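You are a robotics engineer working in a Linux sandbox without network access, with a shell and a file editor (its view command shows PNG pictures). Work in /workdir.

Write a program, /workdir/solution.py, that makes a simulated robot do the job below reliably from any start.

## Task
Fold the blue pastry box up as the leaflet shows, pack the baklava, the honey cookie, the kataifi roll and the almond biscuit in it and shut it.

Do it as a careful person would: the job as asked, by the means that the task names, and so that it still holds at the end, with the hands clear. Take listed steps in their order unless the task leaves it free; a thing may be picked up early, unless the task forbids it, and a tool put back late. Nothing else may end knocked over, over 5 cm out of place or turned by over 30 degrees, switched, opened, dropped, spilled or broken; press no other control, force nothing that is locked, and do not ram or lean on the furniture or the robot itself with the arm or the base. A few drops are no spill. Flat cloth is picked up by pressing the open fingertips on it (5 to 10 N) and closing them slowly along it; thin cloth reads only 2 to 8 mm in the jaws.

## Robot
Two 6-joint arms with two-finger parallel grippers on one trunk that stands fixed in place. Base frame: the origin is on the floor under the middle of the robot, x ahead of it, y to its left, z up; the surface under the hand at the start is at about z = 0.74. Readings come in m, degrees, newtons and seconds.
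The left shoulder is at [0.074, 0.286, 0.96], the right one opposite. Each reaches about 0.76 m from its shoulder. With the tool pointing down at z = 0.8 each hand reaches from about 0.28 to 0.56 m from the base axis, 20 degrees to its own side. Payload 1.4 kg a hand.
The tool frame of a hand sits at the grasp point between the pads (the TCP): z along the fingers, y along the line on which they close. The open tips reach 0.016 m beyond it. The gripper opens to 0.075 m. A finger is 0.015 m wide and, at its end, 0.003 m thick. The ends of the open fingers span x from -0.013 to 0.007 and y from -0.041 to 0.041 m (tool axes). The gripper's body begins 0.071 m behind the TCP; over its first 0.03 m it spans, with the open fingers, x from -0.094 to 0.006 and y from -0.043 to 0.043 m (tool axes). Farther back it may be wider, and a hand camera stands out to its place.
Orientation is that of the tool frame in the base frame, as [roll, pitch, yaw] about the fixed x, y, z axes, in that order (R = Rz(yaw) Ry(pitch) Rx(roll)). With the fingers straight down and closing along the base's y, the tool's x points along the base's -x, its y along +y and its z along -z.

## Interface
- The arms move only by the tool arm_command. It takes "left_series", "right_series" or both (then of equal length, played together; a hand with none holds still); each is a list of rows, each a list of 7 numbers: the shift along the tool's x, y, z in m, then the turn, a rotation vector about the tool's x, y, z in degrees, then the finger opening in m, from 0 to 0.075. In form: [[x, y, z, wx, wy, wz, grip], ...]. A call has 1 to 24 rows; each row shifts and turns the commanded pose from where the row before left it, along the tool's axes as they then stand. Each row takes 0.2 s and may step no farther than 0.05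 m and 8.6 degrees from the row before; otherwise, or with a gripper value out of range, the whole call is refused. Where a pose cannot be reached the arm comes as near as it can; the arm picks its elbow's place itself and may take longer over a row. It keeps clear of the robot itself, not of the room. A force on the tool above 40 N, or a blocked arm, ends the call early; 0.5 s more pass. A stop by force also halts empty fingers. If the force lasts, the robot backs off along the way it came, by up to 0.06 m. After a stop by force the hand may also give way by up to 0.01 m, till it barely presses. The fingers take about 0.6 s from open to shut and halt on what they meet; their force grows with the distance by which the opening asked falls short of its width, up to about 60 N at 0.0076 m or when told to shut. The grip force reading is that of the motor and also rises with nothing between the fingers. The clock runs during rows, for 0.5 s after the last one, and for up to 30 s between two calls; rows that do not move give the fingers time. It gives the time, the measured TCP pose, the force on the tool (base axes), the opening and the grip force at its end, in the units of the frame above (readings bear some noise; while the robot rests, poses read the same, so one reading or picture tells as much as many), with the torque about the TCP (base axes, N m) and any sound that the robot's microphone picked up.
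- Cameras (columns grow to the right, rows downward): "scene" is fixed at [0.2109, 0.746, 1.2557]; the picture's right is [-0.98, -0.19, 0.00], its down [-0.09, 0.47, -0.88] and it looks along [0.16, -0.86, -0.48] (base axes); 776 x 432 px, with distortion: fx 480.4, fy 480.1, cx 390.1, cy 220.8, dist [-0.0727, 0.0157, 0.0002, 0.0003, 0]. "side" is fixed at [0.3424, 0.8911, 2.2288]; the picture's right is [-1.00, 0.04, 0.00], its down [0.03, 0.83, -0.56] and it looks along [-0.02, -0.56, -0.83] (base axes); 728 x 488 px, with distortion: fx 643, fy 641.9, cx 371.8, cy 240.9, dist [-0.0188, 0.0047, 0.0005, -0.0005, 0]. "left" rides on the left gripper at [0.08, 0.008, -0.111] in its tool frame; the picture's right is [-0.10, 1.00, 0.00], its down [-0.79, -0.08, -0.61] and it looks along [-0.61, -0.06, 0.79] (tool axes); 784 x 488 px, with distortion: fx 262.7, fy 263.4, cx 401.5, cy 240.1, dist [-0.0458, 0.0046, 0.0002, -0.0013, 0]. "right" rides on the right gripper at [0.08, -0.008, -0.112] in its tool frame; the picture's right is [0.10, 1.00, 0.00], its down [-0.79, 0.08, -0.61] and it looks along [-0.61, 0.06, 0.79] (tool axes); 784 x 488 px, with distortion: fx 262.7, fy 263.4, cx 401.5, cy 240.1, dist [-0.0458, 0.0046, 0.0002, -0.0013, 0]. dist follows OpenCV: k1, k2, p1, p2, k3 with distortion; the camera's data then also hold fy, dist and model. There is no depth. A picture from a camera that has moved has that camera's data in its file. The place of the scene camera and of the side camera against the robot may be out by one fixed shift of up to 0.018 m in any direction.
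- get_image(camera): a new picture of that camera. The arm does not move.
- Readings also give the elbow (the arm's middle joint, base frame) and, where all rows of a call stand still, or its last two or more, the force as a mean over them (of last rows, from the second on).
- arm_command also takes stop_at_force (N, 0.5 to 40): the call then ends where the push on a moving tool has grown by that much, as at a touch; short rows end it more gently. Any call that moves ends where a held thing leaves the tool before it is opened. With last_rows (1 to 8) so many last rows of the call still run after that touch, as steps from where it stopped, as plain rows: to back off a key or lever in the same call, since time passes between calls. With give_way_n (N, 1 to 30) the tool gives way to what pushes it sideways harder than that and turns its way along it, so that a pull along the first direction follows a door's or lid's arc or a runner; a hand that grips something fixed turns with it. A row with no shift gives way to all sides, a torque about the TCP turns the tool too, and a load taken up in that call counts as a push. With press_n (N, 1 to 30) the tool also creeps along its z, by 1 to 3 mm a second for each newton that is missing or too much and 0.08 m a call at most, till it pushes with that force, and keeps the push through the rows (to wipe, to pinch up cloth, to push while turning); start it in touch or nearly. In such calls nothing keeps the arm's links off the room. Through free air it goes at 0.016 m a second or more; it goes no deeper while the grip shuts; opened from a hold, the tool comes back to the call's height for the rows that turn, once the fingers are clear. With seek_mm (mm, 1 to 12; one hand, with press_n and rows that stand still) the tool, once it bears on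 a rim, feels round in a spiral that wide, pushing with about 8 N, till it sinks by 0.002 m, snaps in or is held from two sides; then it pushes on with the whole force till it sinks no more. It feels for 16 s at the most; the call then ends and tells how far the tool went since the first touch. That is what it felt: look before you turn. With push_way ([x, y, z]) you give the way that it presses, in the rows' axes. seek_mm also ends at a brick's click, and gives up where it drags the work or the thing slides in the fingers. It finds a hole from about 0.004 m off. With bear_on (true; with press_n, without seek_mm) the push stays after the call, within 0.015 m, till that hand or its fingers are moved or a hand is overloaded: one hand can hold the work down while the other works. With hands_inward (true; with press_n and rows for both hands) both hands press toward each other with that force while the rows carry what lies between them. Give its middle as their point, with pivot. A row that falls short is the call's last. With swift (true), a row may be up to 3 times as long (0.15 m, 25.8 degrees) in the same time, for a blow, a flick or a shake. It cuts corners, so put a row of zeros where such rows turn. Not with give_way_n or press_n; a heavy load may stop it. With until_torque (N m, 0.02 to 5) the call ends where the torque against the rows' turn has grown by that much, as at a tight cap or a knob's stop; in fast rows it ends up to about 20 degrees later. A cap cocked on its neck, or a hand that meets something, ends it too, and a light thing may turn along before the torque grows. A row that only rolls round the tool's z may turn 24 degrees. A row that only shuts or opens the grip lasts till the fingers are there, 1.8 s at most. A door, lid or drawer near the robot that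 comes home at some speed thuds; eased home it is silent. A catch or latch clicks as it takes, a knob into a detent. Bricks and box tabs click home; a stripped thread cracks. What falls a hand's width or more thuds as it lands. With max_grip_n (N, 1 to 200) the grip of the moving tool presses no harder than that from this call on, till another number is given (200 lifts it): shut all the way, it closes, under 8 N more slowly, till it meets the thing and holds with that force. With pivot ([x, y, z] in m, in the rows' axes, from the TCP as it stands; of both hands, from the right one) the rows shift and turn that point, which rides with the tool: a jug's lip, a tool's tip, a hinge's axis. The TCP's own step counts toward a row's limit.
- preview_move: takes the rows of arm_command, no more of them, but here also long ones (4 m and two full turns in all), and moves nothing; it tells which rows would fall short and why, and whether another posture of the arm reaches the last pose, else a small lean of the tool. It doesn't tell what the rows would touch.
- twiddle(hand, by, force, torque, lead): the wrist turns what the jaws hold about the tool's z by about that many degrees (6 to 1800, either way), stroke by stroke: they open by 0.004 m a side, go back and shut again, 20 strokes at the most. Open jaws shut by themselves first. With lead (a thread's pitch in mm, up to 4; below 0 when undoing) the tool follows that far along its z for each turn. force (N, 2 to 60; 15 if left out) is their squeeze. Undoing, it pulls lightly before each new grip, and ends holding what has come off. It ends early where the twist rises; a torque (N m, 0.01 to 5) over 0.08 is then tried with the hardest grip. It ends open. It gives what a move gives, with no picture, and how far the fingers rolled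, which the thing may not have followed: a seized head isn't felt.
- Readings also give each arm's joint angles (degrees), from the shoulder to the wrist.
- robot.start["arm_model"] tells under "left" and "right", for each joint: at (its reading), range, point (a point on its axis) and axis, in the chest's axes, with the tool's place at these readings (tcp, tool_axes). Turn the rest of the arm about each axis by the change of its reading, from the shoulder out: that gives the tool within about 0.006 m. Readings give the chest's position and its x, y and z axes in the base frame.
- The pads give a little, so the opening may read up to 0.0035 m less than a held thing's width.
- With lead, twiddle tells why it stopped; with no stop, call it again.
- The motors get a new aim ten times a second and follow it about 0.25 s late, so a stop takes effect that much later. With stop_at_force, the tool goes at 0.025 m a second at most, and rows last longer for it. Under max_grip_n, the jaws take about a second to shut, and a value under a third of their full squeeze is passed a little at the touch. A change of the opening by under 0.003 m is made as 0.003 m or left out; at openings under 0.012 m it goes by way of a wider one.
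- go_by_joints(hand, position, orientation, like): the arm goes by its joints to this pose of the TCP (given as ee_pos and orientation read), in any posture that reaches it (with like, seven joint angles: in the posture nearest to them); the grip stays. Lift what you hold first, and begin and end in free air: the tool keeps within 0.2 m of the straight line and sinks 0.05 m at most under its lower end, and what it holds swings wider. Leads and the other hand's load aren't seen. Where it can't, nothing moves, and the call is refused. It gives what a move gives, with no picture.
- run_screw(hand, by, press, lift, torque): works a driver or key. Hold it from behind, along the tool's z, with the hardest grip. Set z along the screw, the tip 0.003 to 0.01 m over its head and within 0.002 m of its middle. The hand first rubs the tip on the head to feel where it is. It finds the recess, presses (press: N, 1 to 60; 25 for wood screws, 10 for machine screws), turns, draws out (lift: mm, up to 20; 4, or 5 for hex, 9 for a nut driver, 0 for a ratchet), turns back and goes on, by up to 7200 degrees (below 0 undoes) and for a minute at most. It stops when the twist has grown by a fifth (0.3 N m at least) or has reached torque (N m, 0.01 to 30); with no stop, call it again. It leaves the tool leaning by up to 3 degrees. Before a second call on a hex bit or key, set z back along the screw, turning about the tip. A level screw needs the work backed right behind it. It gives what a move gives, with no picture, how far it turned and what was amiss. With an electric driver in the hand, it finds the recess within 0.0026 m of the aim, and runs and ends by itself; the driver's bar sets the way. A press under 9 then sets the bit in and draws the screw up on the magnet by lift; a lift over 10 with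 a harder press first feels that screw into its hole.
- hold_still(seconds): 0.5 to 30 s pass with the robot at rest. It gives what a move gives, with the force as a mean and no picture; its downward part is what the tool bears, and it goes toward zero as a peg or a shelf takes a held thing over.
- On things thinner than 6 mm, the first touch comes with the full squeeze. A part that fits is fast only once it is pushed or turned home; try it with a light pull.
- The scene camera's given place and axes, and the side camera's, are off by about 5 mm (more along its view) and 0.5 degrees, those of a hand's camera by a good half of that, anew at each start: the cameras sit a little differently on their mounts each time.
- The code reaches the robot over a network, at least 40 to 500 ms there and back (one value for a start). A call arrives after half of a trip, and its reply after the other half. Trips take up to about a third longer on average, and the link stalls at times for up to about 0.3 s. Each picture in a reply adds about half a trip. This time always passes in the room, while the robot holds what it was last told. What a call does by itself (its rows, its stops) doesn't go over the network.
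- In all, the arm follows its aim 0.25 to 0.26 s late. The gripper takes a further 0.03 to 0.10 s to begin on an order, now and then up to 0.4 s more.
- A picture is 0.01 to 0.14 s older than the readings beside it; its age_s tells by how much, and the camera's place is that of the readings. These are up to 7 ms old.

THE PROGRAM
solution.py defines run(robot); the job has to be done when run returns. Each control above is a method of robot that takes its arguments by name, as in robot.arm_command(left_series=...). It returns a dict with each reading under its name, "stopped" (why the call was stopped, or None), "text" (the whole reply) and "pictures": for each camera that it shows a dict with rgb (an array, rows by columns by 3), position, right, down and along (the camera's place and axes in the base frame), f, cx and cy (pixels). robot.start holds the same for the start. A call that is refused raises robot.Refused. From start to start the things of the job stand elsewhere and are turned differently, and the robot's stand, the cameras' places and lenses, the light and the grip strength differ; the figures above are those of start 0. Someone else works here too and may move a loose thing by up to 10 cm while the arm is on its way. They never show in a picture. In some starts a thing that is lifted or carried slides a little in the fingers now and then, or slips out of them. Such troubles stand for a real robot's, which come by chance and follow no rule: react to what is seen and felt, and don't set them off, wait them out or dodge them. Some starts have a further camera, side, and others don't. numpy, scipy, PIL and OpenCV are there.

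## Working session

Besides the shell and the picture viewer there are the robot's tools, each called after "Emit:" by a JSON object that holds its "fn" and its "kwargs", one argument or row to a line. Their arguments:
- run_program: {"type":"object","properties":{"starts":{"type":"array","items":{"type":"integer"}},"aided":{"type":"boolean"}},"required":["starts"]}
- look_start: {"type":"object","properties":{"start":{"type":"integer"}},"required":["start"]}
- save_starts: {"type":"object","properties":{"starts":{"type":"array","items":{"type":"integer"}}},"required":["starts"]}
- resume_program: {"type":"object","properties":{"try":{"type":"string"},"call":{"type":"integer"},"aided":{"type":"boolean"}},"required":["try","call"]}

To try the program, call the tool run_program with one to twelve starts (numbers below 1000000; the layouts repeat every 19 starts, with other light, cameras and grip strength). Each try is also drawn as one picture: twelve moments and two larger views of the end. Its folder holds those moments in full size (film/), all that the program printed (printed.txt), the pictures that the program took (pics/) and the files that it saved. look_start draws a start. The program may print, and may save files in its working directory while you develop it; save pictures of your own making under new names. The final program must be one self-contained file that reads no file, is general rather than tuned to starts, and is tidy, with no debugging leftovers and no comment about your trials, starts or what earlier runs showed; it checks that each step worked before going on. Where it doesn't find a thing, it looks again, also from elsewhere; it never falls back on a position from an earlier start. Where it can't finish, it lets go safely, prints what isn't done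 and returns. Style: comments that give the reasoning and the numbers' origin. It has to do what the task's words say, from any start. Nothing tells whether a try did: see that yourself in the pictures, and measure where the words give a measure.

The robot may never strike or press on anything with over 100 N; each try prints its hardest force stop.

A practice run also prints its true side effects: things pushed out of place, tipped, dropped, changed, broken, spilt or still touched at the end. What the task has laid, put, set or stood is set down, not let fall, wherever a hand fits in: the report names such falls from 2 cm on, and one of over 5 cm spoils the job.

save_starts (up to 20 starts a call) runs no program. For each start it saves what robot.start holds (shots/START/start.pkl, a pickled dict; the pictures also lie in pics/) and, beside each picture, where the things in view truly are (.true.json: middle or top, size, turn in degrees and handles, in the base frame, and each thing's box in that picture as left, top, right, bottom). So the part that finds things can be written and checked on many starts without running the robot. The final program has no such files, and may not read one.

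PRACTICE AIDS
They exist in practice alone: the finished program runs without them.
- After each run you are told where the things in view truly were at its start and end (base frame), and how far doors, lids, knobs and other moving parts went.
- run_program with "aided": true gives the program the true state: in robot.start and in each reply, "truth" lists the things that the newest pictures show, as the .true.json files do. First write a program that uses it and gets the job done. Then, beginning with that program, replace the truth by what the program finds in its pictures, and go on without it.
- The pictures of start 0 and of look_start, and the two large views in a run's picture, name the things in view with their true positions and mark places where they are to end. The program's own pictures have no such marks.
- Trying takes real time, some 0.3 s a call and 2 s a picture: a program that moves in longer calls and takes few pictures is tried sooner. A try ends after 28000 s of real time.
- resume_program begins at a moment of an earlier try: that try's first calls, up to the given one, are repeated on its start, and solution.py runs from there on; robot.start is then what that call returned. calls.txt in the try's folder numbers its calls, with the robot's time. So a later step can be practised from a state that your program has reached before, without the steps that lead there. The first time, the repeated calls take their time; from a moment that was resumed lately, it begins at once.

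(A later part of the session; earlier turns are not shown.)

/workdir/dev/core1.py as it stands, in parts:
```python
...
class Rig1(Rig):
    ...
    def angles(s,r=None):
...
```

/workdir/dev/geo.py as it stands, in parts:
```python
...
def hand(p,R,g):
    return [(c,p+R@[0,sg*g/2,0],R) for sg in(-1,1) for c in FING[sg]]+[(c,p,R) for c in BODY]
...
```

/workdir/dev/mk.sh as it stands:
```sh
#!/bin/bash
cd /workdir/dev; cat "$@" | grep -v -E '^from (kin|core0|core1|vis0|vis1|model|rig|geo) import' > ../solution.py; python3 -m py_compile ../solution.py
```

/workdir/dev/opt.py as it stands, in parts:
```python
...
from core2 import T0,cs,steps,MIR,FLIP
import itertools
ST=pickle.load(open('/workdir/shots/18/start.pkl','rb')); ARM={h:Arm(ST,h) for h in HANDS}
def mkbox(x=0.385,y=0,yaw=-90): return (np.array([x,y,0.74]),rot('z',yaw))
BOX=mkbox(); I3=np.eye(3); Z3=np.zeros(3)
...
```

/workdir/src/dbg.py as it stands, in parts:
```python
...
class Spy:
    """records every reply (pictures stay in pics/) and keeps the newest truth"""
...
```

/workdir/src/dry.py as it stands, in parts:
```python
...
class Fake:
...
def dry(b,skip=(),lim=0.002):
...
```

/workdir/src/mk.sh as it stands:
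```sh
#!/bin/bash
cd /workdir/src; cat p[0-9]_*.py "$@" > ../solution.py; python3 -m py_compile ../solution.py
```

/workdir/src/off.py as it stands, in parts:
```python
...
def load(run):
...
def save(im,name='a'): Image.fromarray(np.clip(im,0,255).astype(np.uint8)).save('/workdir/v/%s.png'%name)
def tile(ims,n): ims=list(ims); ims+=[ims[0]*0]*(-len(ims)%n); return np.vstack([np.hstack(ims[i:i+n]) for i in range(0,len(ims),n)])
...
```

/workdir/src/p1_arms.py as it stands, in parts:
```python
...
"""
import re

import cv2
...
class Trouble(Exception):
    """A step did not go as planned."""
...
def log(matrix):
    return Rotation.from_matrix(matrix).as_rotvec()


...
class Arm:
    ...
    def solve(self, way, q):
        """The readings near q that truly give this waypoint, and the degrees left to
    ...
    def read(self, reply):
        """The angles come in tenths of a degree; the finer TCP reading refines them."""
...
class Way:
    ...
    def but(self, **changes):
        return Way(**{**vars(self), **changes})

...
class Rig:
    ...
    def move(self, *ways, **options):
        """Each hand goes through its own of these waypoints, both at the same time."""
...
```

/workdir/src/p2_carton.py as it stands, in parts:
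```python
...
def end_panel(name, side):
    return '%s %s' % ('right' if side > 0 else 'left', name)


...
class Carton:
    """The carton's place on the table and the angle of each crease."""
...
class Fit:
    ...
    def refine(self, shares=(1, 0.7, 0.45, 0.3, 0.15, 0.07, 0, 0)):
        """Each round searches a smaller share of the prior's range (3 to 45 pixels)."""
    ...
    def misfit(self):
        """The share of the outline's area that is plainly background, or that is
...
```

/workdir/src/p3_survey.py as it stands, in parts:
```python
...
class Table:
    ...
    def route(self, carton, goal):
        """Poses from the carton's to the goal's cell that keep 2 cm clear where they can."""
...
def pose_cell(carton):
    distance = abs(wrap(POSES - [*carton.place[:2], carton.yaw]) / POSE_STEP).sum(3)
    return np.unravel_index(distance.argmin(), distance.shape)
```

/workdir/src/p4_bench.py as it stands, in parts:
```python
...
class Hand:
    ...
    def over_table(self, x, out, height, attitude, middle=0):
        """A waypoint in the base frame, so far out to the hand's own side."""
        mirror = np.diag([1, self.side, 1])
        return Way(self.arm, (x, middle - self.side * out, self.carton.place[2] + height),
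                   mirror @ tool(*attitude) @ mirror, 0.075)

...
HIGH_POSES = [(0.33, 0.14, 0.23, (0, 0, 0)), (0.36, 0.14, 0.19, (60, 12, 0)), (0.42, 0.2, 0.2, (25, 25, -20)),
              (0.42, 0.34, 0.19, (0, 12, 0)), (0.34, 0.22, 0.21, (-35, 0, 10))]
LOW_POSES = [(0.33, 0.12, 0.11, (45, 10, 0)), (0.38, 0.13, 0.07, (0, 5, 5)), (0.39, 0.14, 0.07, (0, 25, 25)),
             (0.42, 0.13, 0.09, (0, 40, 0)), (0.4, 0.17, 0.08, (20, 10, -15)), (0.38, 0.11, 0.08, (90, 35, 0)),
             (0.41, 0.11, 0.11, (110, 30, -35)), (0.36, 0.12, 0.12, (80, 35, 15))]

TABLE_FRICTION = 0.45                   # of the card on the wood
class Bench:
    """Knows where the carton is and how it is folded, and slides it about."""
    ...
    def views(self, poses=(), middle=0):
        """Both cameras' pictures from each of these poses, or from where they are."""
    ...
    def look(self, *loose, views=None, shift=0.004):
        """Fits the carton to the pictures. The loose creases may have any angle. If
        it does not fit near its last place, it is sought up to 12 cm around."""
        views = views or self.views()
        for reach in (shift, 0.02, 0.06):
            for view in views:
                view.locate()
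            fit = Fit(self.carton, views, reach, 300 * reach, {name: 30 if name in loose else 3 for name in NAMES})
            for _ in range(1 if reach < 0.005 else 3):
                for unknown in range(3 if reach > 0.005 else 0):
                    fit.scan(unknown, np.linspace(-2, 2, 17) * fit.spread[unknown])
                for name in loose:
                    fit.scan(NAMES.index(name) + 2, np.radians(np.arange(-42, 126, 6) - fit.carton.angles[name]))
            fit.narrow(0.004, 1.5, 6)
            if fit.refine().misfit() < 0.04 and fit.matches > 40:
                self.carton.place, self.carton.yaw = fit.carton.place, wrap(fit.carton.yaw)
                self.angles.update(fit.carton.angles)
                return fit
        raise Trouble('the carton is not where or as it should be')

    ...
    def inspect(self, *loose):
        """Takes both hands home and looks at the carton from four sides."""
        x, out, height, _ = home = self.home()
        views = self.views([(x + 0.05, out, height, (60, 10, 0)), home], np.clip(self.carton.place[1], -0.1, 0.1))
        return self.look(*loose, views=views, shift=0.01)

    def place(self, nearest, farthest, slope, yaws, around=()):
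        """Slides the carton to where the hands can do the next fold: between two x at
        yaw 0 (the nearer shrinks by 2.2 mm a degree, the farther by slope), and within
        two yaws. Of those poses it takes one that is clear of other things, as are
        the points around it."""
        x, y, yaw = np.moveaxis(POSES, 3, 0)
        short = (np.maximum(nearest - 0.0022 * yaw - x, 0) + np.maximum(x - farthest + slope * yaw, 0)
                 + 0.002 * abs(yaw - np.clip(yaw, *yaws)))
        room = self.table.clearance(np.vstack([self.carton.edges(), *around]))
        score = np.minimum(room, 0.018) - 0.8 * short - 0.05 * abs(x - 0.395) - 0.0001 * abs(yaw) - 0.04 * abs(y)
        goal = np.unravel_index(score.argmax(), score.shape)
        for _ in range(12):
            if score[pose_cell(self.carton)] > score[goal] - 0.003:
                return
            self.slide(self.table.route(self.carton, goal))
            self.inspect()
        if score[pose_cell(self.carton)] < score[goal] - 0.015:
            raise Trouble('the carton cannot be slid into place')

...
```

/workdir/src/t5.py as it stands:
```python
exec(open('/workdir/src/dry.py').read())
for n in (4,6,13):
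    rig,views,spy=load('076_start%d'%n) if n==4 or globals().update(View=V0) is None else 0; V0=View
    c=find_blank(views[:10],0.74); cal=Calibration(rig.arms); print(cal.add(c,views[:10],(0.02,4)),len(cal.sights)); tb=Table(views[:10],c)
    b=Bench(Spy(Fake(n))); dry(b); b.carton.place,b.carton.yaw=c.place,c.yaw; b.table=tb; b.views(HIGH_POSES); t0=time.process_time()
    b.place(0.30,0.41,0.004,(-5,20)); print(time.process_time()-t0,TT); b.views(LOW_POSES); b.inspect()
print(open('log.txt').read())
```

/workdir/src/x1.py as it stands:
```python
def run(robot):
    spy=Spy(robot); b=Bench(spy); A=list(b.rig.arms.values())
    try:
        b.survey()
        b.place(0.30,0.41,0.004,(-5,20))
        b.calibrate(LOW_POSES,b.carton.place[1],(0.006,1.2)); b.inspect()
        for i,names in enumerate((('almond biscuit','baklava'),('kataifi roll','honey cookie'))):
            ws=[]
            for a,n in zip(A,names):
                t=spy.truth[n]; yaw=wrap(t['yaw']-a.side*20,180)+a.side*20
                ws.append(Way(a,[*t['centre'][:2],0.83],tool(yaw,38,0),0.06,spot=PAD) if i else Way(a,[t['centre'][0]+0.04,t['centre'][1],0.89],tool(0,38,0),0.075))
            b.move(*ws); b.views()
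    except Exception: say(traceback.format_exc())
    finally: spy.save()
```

```bash
cd /workdir/src && sed -i 's/(0.42, 0.13, 0.09, (0, 40, 0)), (0.4, 0.17, 0.08, (20, 10, -15))/(0.42, 0.15, 0.09, (0, 40, 0)), (0.4, 0.18, 0.09, (20, 10, -10))/; s/(0.41, 0.11, 0.11, (110, 30, -35)), (0.36, 0.12, 0.12, (80, 35, 15))/(0.41, 0.12, 0.11, (110, 30, -35)), (0.36, 0.12, 0.12, (80, 35, 15))/' p4_bench.py && cat > t6.py <<'E'
exec(open('/workdir/src/dry.py').read())
b=Bench(Spy(Fake(18))); dry(b,lim=0)
for p in HIGH_POSES+LOW_POSES: print(p); b.views([p])
E
python3 t6.py | grep -B1 views
```

```text
(0.33, 0.12, 0.11, (45, 10, 0))
views:849 (11): hands 20 f1_4 f-1_3 10;
```

```bash
cd /workdir/src && sed -i 's/(0.33, 0.12, 0.11, (45, 10, 0))/(0.33, 0.135, 0.11, (45, 10, 0))/' p4_bench.py && ./mk.sh dbg.py x1.py && cat > logs.sh <<'E'
#!/bin/bash
cd /workdir/runs; n=$(ls -d [0-9]*|tail -1|cut -c1-3); for d in ${n}_*; do echo "== $d"; cut -c1-220 $d/log.txt | tail -${1:-60}; done
E
chmod +x logs.sh
```

```text
(no output)
```

Emit:
{"fn": "run_program", "kwargs": {
  "starts": [6,4,2],
  "aided": true
}}

```text
start 6: the program ran to its end; ended at 36 s after 24 calls; force stops 0; side effects: none; picture: runs/077_start6/film.png
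truly, at the start (base frame, m): blue pastry box middle [0.348, 0.141, 0.741], turned 113.0 degrees; baklava middle [0.407, 0.396, 0.759], turned 42.0 degrees; blue pastry box inside top [0.344, 0.14, 0.742], turned 113.0 degrees; honey cookie middle [0.36, 0.456, 0.759], turned 35.0 degrees; kataifi roll middle [0.497, -0.289, 0.759], turned 119.0 degrees; almond biscuit middle [0.434, -0.332, 0.759], turned 126.0 degrees; blue pastry box right front ear middle [0.371, 0.283, 0.741], turned to -0.0 degrees (shut 90.0, open 0.0); blue pastry box right outer wall middle [0.298, 0.257, 0.741], turned to 0.0 degrees (shut 90.0, open 0.0); blue pastry box right wall top middle [0.288, 0.282, 0.741], turned to 0.0 degrees (shut 90.0, open 0.0); blue pastry box right inner wall middle [0.277, 0.307, 0.741], turned to 0.0 degrees (shut 90.0, open 0.0); blue pastry box front wall middle [0.42, 0.172, 0.741], turned to 0.0 degrees (shut 90.0, open 0.0); blue pastry box right back ear middle [0.229, 0.222, 0.741], turned to 0.0 degrees (shut 90.0, open 0.0); blue pastry box back wall middle [0.276, 0.11, 0.741], turned to -0.0 degrees (shut 90.0, open 0.0); oblong sweet dish middle [0.383, 0.426, 0.745], turned 38.0 degrees; blue pastry box right lid wing middle [0.159, 0.181, 0.741], turned to 0.0 degrees (shut 90.0, open 0.0); blue pastry box lid middle [0.205, 0.08, 0.741], turned to -0.0 degrees (shut 90.0, open 0.0)
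truly, at the end (base frame, m): blue pastry box middle [0.333, 0.073, 0.741], turned 110.0 degrees; baklava middle [0.407, 0.396, 0.759], turned 42.0 degrees; blue pastry box inside top [0.329, 0.072, 0.742], turned 110.0 degrees; honey cookie middle [0.36, 0.456, 0.759], turned 35.0 degrees; kataifi roll middle [0.497, -0.289, 0.759], turned 119.0 degrees; almond biscuit middle [0.434, -0.332, 0.759], turned 126.0 degrees; blue pastry box right outer wall middle [0.289, 0.192, 0.741], turned to 0.0 degrees (shut 90.0, open 0.0); blue pastry box right wall top middle [0.28, 0.217, 0.741], turned to 0.0 degrees (shut 90.0, open 0.0); blue pastry box right front ear middle [0.363, 0.214, 0.741], turned to 0.0 degrees (shut 90.0, open 0.0); blue pastry box right inner wall middle [0.271, 0.242, 0.741], turned to 0.0 degrees (shut 90.0, open 0.0); blue pastry box left back ear middle [0.303, -0.067, 0.741], turned to 0.0 degrees (shut 90.0, open 0.0); blue pastry box left inner wall middle [0.396, -0.095, 0.741], turned to -0.0 degrees (shut 90.0, open 0.0); blue pastry box right back ear middle [0.219, 0.161, 0.741], turned to 0.2 degrees (shut 90.0, open 0.0); blue pastry box left lid wing middle [0.224, -0.085, 0.741], turned to 0.1 degrees (shut 90.0, open 0.0); blue pastry box left wall top middle [0.386, -0.07, 0.741], turned to -0.0 degrees (shut 90.0, open 0.0); blue pastry box left outer wall middle [0.377, -0.045, 0.741], turned to 0.0 degrees (shut 90.0, open 0.0)
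truly, parts that move: blue pastry box right front ear turns from 90 (shut) to 0 (open) degrees: -0 at the start, -0 to -0 on the way, 0 at the end; blue pastry box right outer wall turns from 90 (shut) to 0 (open) degrees: 0 at the start, 0 to 0 on the way, 0 at the end; blue pastry box right wall top turns from 90 (shut) to 0 (open) degrees: 0 at the start, 0 to 0 on the way, 0 at the end; blue pastry box right inner wall turns from 90 (shut) to 0 (open) degrees: 0 at the start, 0 to 0 on the way, 0 at the end; blue pastry box front wall turns from 90 (shut) to 0 (open) degrees: 0 at the start, 0 to 0.1 on the way, 0.1 at the end; blue pastry box right back ear turns from 90 (shut) to 0 (open) degrees: 0 at the start, 0 to 0.2 on the way, 0.2 at the end; blue pastry box back wall turns from 90 (shut) to 0 (open) degrees: -0 at the start, -0 to -0 on the way, 0 at the end; blue pastry box right lid wing turns from 90 (shut) to 0 (open) degrees: 0 at the start, 0 to 0 on the way, 0 at the end

start 4: the program ran to its end; ended at 214 s after 148 calls; force stops 0; side effects: none; picture: runs/077_start4/film.png
truly, at the start (base frame, m): blue pastry box middle [0.271, 0.035, 0.741], turned -62.0 degrees; baklava middle [0.423, 0.322, 0.759], turned 22.0 degrees; blue pastry box inside top [0.274, 0.037, 0.742], turned -62.0 degrees; honey cookie middle [0.4, 0.395, 0.759], turned 15.0 degrees; kataifi roll middle [0.283, -0.375, 0.759], turned -153.0 degrees; almond biscuit middle [0.323, -0.439, 0.759], turned -146.0 degrees; blue pastry box left lid wing middle [0.358, 0.207, 0.741], turned to 0.0 degrees (shut 90.0, open 0.0); blue pastry box left back ear middle [0.281, 0.179, 0.741], turned to 0.0 degrees (shut 90.0, open 0.0); blue pastry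 box lid middle [0.408, 0.109, 0.741], turned to -0.0 degrees (shut 90.0, open 0.0); blue pastry box back wall middle [0.34, 0.072, 0.741], turned to -0.0 degrees (shut 90.0, open 0.0); blue pastry box tuck flap middle [0.474, 0.143, 0.741], turned to -0.0 degrees (shut 90.0, open 0.0); blue pastry box left outer wall middle [0.211, 0.146, 0.741], turned to 0.0 degrees (shut 90.0, open 0.0); blue pastry box left wall top middle [0.199, 0.171, 0.741], turned to 0.0 degrees (shut 90.0, open 0.0); blue pastry box right front ear middle [0.26, -0.108, 0.741], turned to -0.0 degrees (shut 90.0, open 0.0); blue pastry box left inner wall middle [0.186, 0.194, 0.741], turned to 0.0 degrees (shut 90.0, open 0.0); oblong sweet dish middle [0.411, 0.358, 0.745], turned 18.0 degrees
truly, at the end (base frame, m): blue pastry box middle [0.256, -0.004, 0.741], turned -64.0 degrees; baklava middle [0.423, 0.322, 0.759], turned 22.0 degrees; blue pastry box inside top [0.259, -0.002, 0.742], turned -64.0 degrees; honey cookie middle [0.4, 0.395, 0.759], turned 15.0 degrees; kataifi roll middle [0.283, -0.375, 0.759], turned -153.0 degrees; almond biscuit middle [0.323, -0.439, 0.759], turned -146.0 degrees; oblong sweet dish middle [0.411, 0.358, 0.745], turned 18.0 degrees; oblong sweet dish middle [0.303, -0.407, 0.745], turned -148.0 degrees; hopper lid middle [0.34, 0.555, 0.754], turned 0.0 degrees; blue pastry box left lid wing middle [0.349, 0.165, 0.741], turned to 0.0 degrees (shut 90.0, open 0.0); blue pastry box right inner wall middle [0.334, -0.166, 0.741], turned to -0.0 degrees (shut 90.0, open 0.0); blue pastry box right front ear middle [0.24, -0.147, 0.741], turned to 0.0 degrees (shut 90.0, open 0.0); blue pastry box right wall top middle [0.323, -0.142, 0.741],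 turned to -0.0 degrees (shut 90.0, open 0.0); white batter hopper middle [0.365, 0.64, 0.768], turned 0.0 degrees; blue pastry box left back ear middle [0.272, 0.139, 0.741], turned to 0.0 degrees (shut 90.0, open 0.0); blue pastry box right outer wall middle [0.311, -0.117, 0.741], turned to 0.0 degrees (shut 90.0, open 0.0)
truly, parts that move: blue pastry box left lid wing turns from 90 (shut) to 0 (open) degrees: 0 at the start, 0 to 0 on the way, 0 at the end; blue pastry box left back ear turns from 90 (shut) to 0 (open) degrees: 0 at the start, 0 to 0 on the way, 0 at the end; blue pastry box lid turns from 90 (shut) to 0 (open) degrees: -0 at the start, -0 to -0 on the way, 0 at the end; blue pastry box back wall turns from 90 (shut) to 0 (open) degrees: -0 at the start, -0 to -0 on the way, -0 at the end; blue pastry box tuck flap turns from 90 (shut) to 0 (open) degrees: -0 at the start, -0 to -0 on the way, -0 at the end; blue pastry box left outer wall turns from 90 (shut) to 0 (open) degrees: 0 at the start, 0 to 0 on the way, 0 at the end; blue pastry box left wall top turns from 90 (shut) to 0 (open) degrees: 0 at the start, 0 to 0 on the way, 0 at the end; blue pastry box right front ear turns from 90 (shut) to 0 (open) degrees: -0 at the start, -0 to -0 on the way, 0 at the end

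start 2: the program ran to its end; ended at 35 s after 24 calls; force stops 0; side effects: none; picture: runs/077_start2/film.png
truly, at the start (base frame, m): blue pastry box middle [0.499, 0.07, 0.741], turned 61.0 degrees; baklava middle [0.477, 0.363, 0.759], turned 100.0 degrees; blue pastry box inside top [0.496, 0.072, 0.742], turned 61.0 degrees; honey cookie middle [0.401, 0.355, 0.759], turned 93.0 degrees; kataifi roll middle [0.619, -0.4, 0.759], turned 131.0 degrees; almond biscuit middle [0.566, -0.455, 0.759], turned 138.0 degrees; blue pastry box lid middle [0.363, 0.145, 0.741], turned to -0.0 degrees (shut 90.0, open 0.0); blue pastry box tuck flap middle [0.298, 0.181, 0.741], turned to -0.0 degrees (shut 90.0, open 0.0); blue pastry box left lid wing middle [0.307, 0.049, 0.741], turned to 0.0 degrees (shut 90.0, open 0.0); blue pastry box back wall middle [0.43, 0.108, 0.741], turned to -0.0 degrees (shut 90.0, open 0.0); blue pastry box left back ear middle [0.373, 0.001, 0.741], turned to 0.0 degrees (shut 90.0, open 0.0); blue pastry box right lid wing middle [0.414, 0.243, 0.741], turned to 0.0 degrees (shut 90.0, open 0.0); blue pastry box right back ear middle [0.491, 0.213, 0.741], turned to 0.0 degrees (shut 90.0, open 0.0); blue pastry box left outer wall middle [0.438, -0.04, 0.741], turned to 0.0 degrees (shut 90.0, open 0.0); blue pastry box left wall top middle [0.425, -0.064, 0.741], turned to 0.0 degrees (shut 90.0, open 0.0); blue pastry box left inner wall middle [0.412, -0.088, 0.741], turned to 0.0 degrees (shut 90.0, open 0.0)
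truly, at the end (base frame, m): blue pastry box middle [0.466, 0.041, 0.741], turned 52.0 degrees; baklava middle [0.477, 0.363, 0.759], turned 100.0 degrees; blue pastry box inside top [0.463, 0.043, 0.742], turned 52.0 degrees; honey cookie middle [0.401, 0.355, 0.759], turned 93.0 degrees; kataifi roll middle [0.619, -0.4, 0.759], turned 131.0 degrees; almond biscuit middle [0.566, -0.455, 0.759], turned 138.0 degrees; blue pastry box lid middle [0.344, 0.138, 0.741], turned to 0.0 degrees (shut 90.0, open 0.0); blue pastry box right lid wing middle [0.411, 0.226, 0.741], turned to 0.0 degrees (shut 90.0, open 0.0); blue pastry box tuck flap middle [0.286, 0.184, 0.741], turned to -0.0 degrees (shut 90.0, open 0.0); blue pastry box left inner wall middle [0.355, -0.1, 0.741], turned to -0.0 degrees (shut 90.0, open 0.0); blue pastry box left wall top middle [0.371, -0.079, 0.741], turned to -0.0 degrees (shut 90.0, open 0.0); blue pastry box back wall middle [0.405, 0.09, 0.741], turned to 0.0 degrees (shut 90.0, open 0.0); blue pastry box left front ear middle [0.451, -0.102, 0.741], turned to 0.0 degrees (shut 90.0, open 0.0); blue pastry box left outer wall middle [0.388, -0.058, 0.741], turned to 0.0 degrees (shut 90.0, open 0.0); blue pastry box right back ear middle [0.481, 0.184, 0.741], turned to 0.0 degrees (shut 90.0, open 0.0); blue pastry box left lid wing middle [0.274, 0.052, 0.741], turned to 0.1 degrees (shut 90.0, open 0.0)
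truly, parts that move: blue pastry box lid turns from 90 (shut) to 0 (open) degrees: -0 at the start, -0 to -0 on the way, 0 at the end; blue pastry box tuck flap turns from 90 (shut) to 0 (open) degrees: -0 at the start, -0 to -0 on the way, -0 at the end; blue pastry box left lid wing turns from 90 (shut) to 0 (open) degrees: 0 at the start, 0 to 0.1 on the way, 0.1 at the end; blue pastry box back wall turns from 90 (shut) to 0 (open) degrees: -0 at the start, -0 to -0 on the way, 0 at the end; blue pastry box left back ear turns from 90 (shut) to 0 (open) degrees: 0 at the start, 0 to 0 on the way, 0 at the end; blue pastry box right lid wing turns from 90 (shut) to 0 (open) degrees: 0 at the start, 0 to 0 on the way, 0 at the end; blue pastry box right back ear turns from 90 (shut) to 0 (open) degrees: 0 at the start, 0 to 0 on the way, 0 at the end; blue pastry box left outer wall turns from 90 (shut) to 0 (open) degrees: 0 at the start, 0 to 0 on the way, 0 at the end
```

```bash
/workdir/src/logs.sh
```

```text
== 077_start2
 cal 10 [497, 66, 740] 150.7 ([-2, -4, 0], np.float64(-0.5))
 slid 30 to [390, 0] 75.0 goal [390, 0, 0]
Traceback (most recent call last):
  File "solution.py", line 1018, in run
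    b.place(0.30,0.41,0.004,(-5,20))
    ~~~~~~~^^^^^^^^^^^^^^^^^^^^^^^^^
  File "solution.py", line 911, in place
    self.inspect()
    ~~~~~~~~~~~~^^
  File "solution.py", line 894, in inspect
    return self.look(*loose, views=views, shift=0.01)
           ~~~~~~~~~^^^^^^^^^^^^^^^^^^^^^^^^^^^^^^^^^
  File "solution.py", line 1005, in g
    r = f(s, *a, **k); after(s, r, *a, **k); return r
  File "solution.py", line 884, in look
    raise Trouble('the carton is not where or as it should be')
<run_path>.Trouble: the carton is not where or as it should be

== 077_start4
 cal 10 [265, 43, 740] 29.9 ([-6, 8, 0], np.float64(1.8))
 slid 4 to [250, 0] 20.0 goal [250, 0, 20]
 look 24 m754/6 at [261, 22] 29.4 err [1, 0] 0.3  
 slid 2 to [250, 0] 20.0 goal [250, 0, 20]
 look 32 m755/6 at [256, 11] 28.4 err [1, -1] 0.4  
 slid 2 to [250, 0] 20.0 goal [250, 0, 20]
 look 40 m737/6 at [253, 4] 28.3 err [1, 0] 0.4  
 slid 2 to [250, 0] 20.0 goal [250, 0, 20]
 look 48 m734/7 at [253, 5] 28.2 err [1, 0] 0.3  
 slid 2 to [250, 0] 20.0 goal [250, 0, 20]
 look 56 m731/7 at [252, 4] 28.1 err [1, -1] 0.2  
 slid 2 to [250, 0] 20.0 goal [250, 0, 20]
 look 64 m734/7 at [252, 4] 28.1 err [1, 0] 0.2  
 slid 2 to [250, 0] 20.0 goal [250, 0, 20]
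 look 72 m736/6 at [252, 4] 28.1 err [1, 0] 0.4  
 slid 2 to [250, 0] 20.0 goal [250, 0, 20]
 look 80 m734/7 at [252, 4] 28.1 err [1, 0] 0.3  
 slid 2 to [250, 0] 20.0 goal [250, 0, 20]
 look 88 m728/6 at [251, 4] 28.1 err [1, -1] 0.3  
 slid 2 to [250, 0] 20.0 goal [250, 0, 20]
 look 96 m730/6 at [251, 4] 28.0 err [0, 0] 0.2  
 slid 2 to [250, 0] 20.0 goal [250, 0, 20]
 look 104 m732/6 at [251, 4] 27.9 err [0, 0] 0.2  
 slid 2 to [250, 0] 20.0 goal [250, 0, 20]
 look 112 m733/6 at [251, 3] 27.8 err [0, 0] 0.1  
 cal 26 [250, 3, 741] 27.8 ([-6, 7, 1], np.float64(1.7))
 look 142 m731/6 at [250, 3] 27.8 err [0, 0] 0.2  
== 077_start6
 cal 8 [343, 141, 741] -156.5 ([-5, 0, 1], np.float64(0.3))
 slid 31 to [350, 20] -80.0 goal [340, 0, 0]
Traceback (most recent call last):
  File "solution.py", line 1018, in run
    b.place(0.30,0.41,0.004,(-5,20))
    ~~~~~~~^^^^^^^^^^^^^^^^^^^^^^^^^
  File "solution.py", line 911, in place
    self.inspect()
    ~~~~~~~~~~~~^^
  File "solution.py", line 894, in inspect
    return self.look(*loose, views=views, shift=0.01)
           ~~~~~~~~~^^^^^^^^^^^^^^^^^^^^^^^^^^^^^^^^^
  File "solution.py", line 1005, in g
    r = f(s, *a, **k); after(s, r, *a, **k); return r
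  File "solution.py", line 884, in look
    raise Trouble('the carton is not where or as it should be')
<run_path>.Trouble: the carton is not where or as it should be
```

```bash
cd /workdir/src && python3 - <<'E'
s=open('p4_bench.py').read()
a=s.index("        for _ in range(12):\n            if score")
s=s[:a]+'''        for attempt in range(10):
            if score[pose_cell(self.carton)] > score[goal] - 0.003 - 0.001 * attempt:
                return
            self.slide(self.table.route(self.carton, goal))
            self.inspect()
        raise Trouble('the carton cannot be slid into place')

    def tracks(self, hand, cartons):
        """For each spot and attitude, a fingertip's places on these cartons while in reach."""
        spots = [(0.175, 0)] if abs(self.angles[end_panel('outer', hand.side)]) < 45 else [(0.06, 0)]
        if self.angles['back'] < 5:
            spots = [(side * u, v) for side in (1, -1)
                     for u, v in ((0.175, 0), (0.12, -0.075), (0.11, 0.08), (0.11, 0.17), (0.05, 0.228), (0.04, -0.08))]
        tracks = []
        for u, v in spots:
            for attitude, nearest in (((90, 25, 0), 0.22), ((0, 25, 0), 0.34)):     # nearer, it would touch the trunk
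                track, q = [], hand.arm.aim
                for carton in cartons:
                    way = hand.over_table(0, 0, 0, attitude).but(point=carton.place + carton.axes @ (hand.side * u, v, 0.002), gap=0)
                    q, margin = hand.arm.solve(way, q)
                    if margin < 0 or way.point[0] < nearest:
                        break
                    track.append(way)
                tracks.append(track)
        return tracks

    def slide(self, route):
        """Both hands press a fingertip on the carton and take it along the route as far
        as they get in one stroke. One hand alone would slip before the carton turned."""
        cartons = [self.carton] + [Carton((x, y, self.carton.place[2]), yaw) for x, y, yaw in route[:14]]
        best = (2, None)
        for pair in itertools.product(*[self.tracks(self.hands[side], cartons) for side in (1, -1)]):
            apart = np.array([left.point[1] - right.point[1] for right, left in zip(*pair)])
            count = int(np.cumprod(apart > 0.18).sum())
            if count and count + apart[:count].min() > best[0]:
                best = count + apart[:count].min(), [track[:count] for track in pair]
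        if not best[1]:
            raise Trouble('the hands do not reach the carton')
        push, down, along, up = 3, [], [], []
        for first, *rest in best[1]:
            down += [first.but(point=first.point + height * Z) for height in (0.1, 0.03, 0.008)]
            along += [first.but(rows=2), first.but(force=-push * Z)]
            for last, way in zip([first] + rest, rest):
                ahead = (way.point - last.point) / max(np.linalg.norm(way.point - last.point), 0.008)
                along.append(way.but(force=(push + 2) * TABLE_FRICTION * ahead - push * Z, rows=2))
            # As the push fades, the soft wrists pull the carton the last of the way.
            along += [way.but(force=-push * Z, rows=2), way.but(rows=4)]
            up += [way.but(point=way.point + height * Z) for height in (0.005, 0.1)]
        for ways in (down, along, up):
            self.move(*ways)
        self.carton.place, self.carton.yaw = cartons[len(rest)].place, cartons[len(rest)].yaw
'''
s=s.replace("""            if fit.refine().misfit() < 0.04 and fit.matches > 40:""","""            if fit.refine().misfit() < 0.04 and fit.matches > 40:""")
open('p4_bench.py','w').write(s)
s=open('p1_arms.py').read().replace("import re\n","import itertools\nimport re\n"); open('p1_arms.py','w').write(s)
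E
./mk.sh dbg.py x1.py; python3 t5.py | grep -v STOP
```

```text
True 10
2.7294010799999997 [22.8]
True 8
7.798519778 [99.2]
True 10
8.3992325 [175.79999999999998]
 slid 4 to [250, 0] 20.0 goal [250, 0, 20]
 slid 31 to [350, 20] -85.0 goal [340, 0, 0]
 slid 17 to [330, 0] -15.0 goal [340, 0, 0]
 slid 3 to [340, 0] 0.0 goal [340, 0, 0]
 slid 34 to [390, 0] -100.0 goal [370, 0, 0]
 slid 20 to [370, 0] -30.0 goal [370, 0, 0]
 slid 6 to [370, 0] 0.0 goal [370, 0, 0]
```

```bash
cd /workdir/src && cat > t7.py <<'E'
exec(open('/workdir/src/off.py').read())
rig,views,spy=load('077_start4')
save(tile([v.rgb for v in views[-4:]]+[v.rgb for v in views[-8:-6]],2))
E
python3 t7.py
```

```text
(no output)
```

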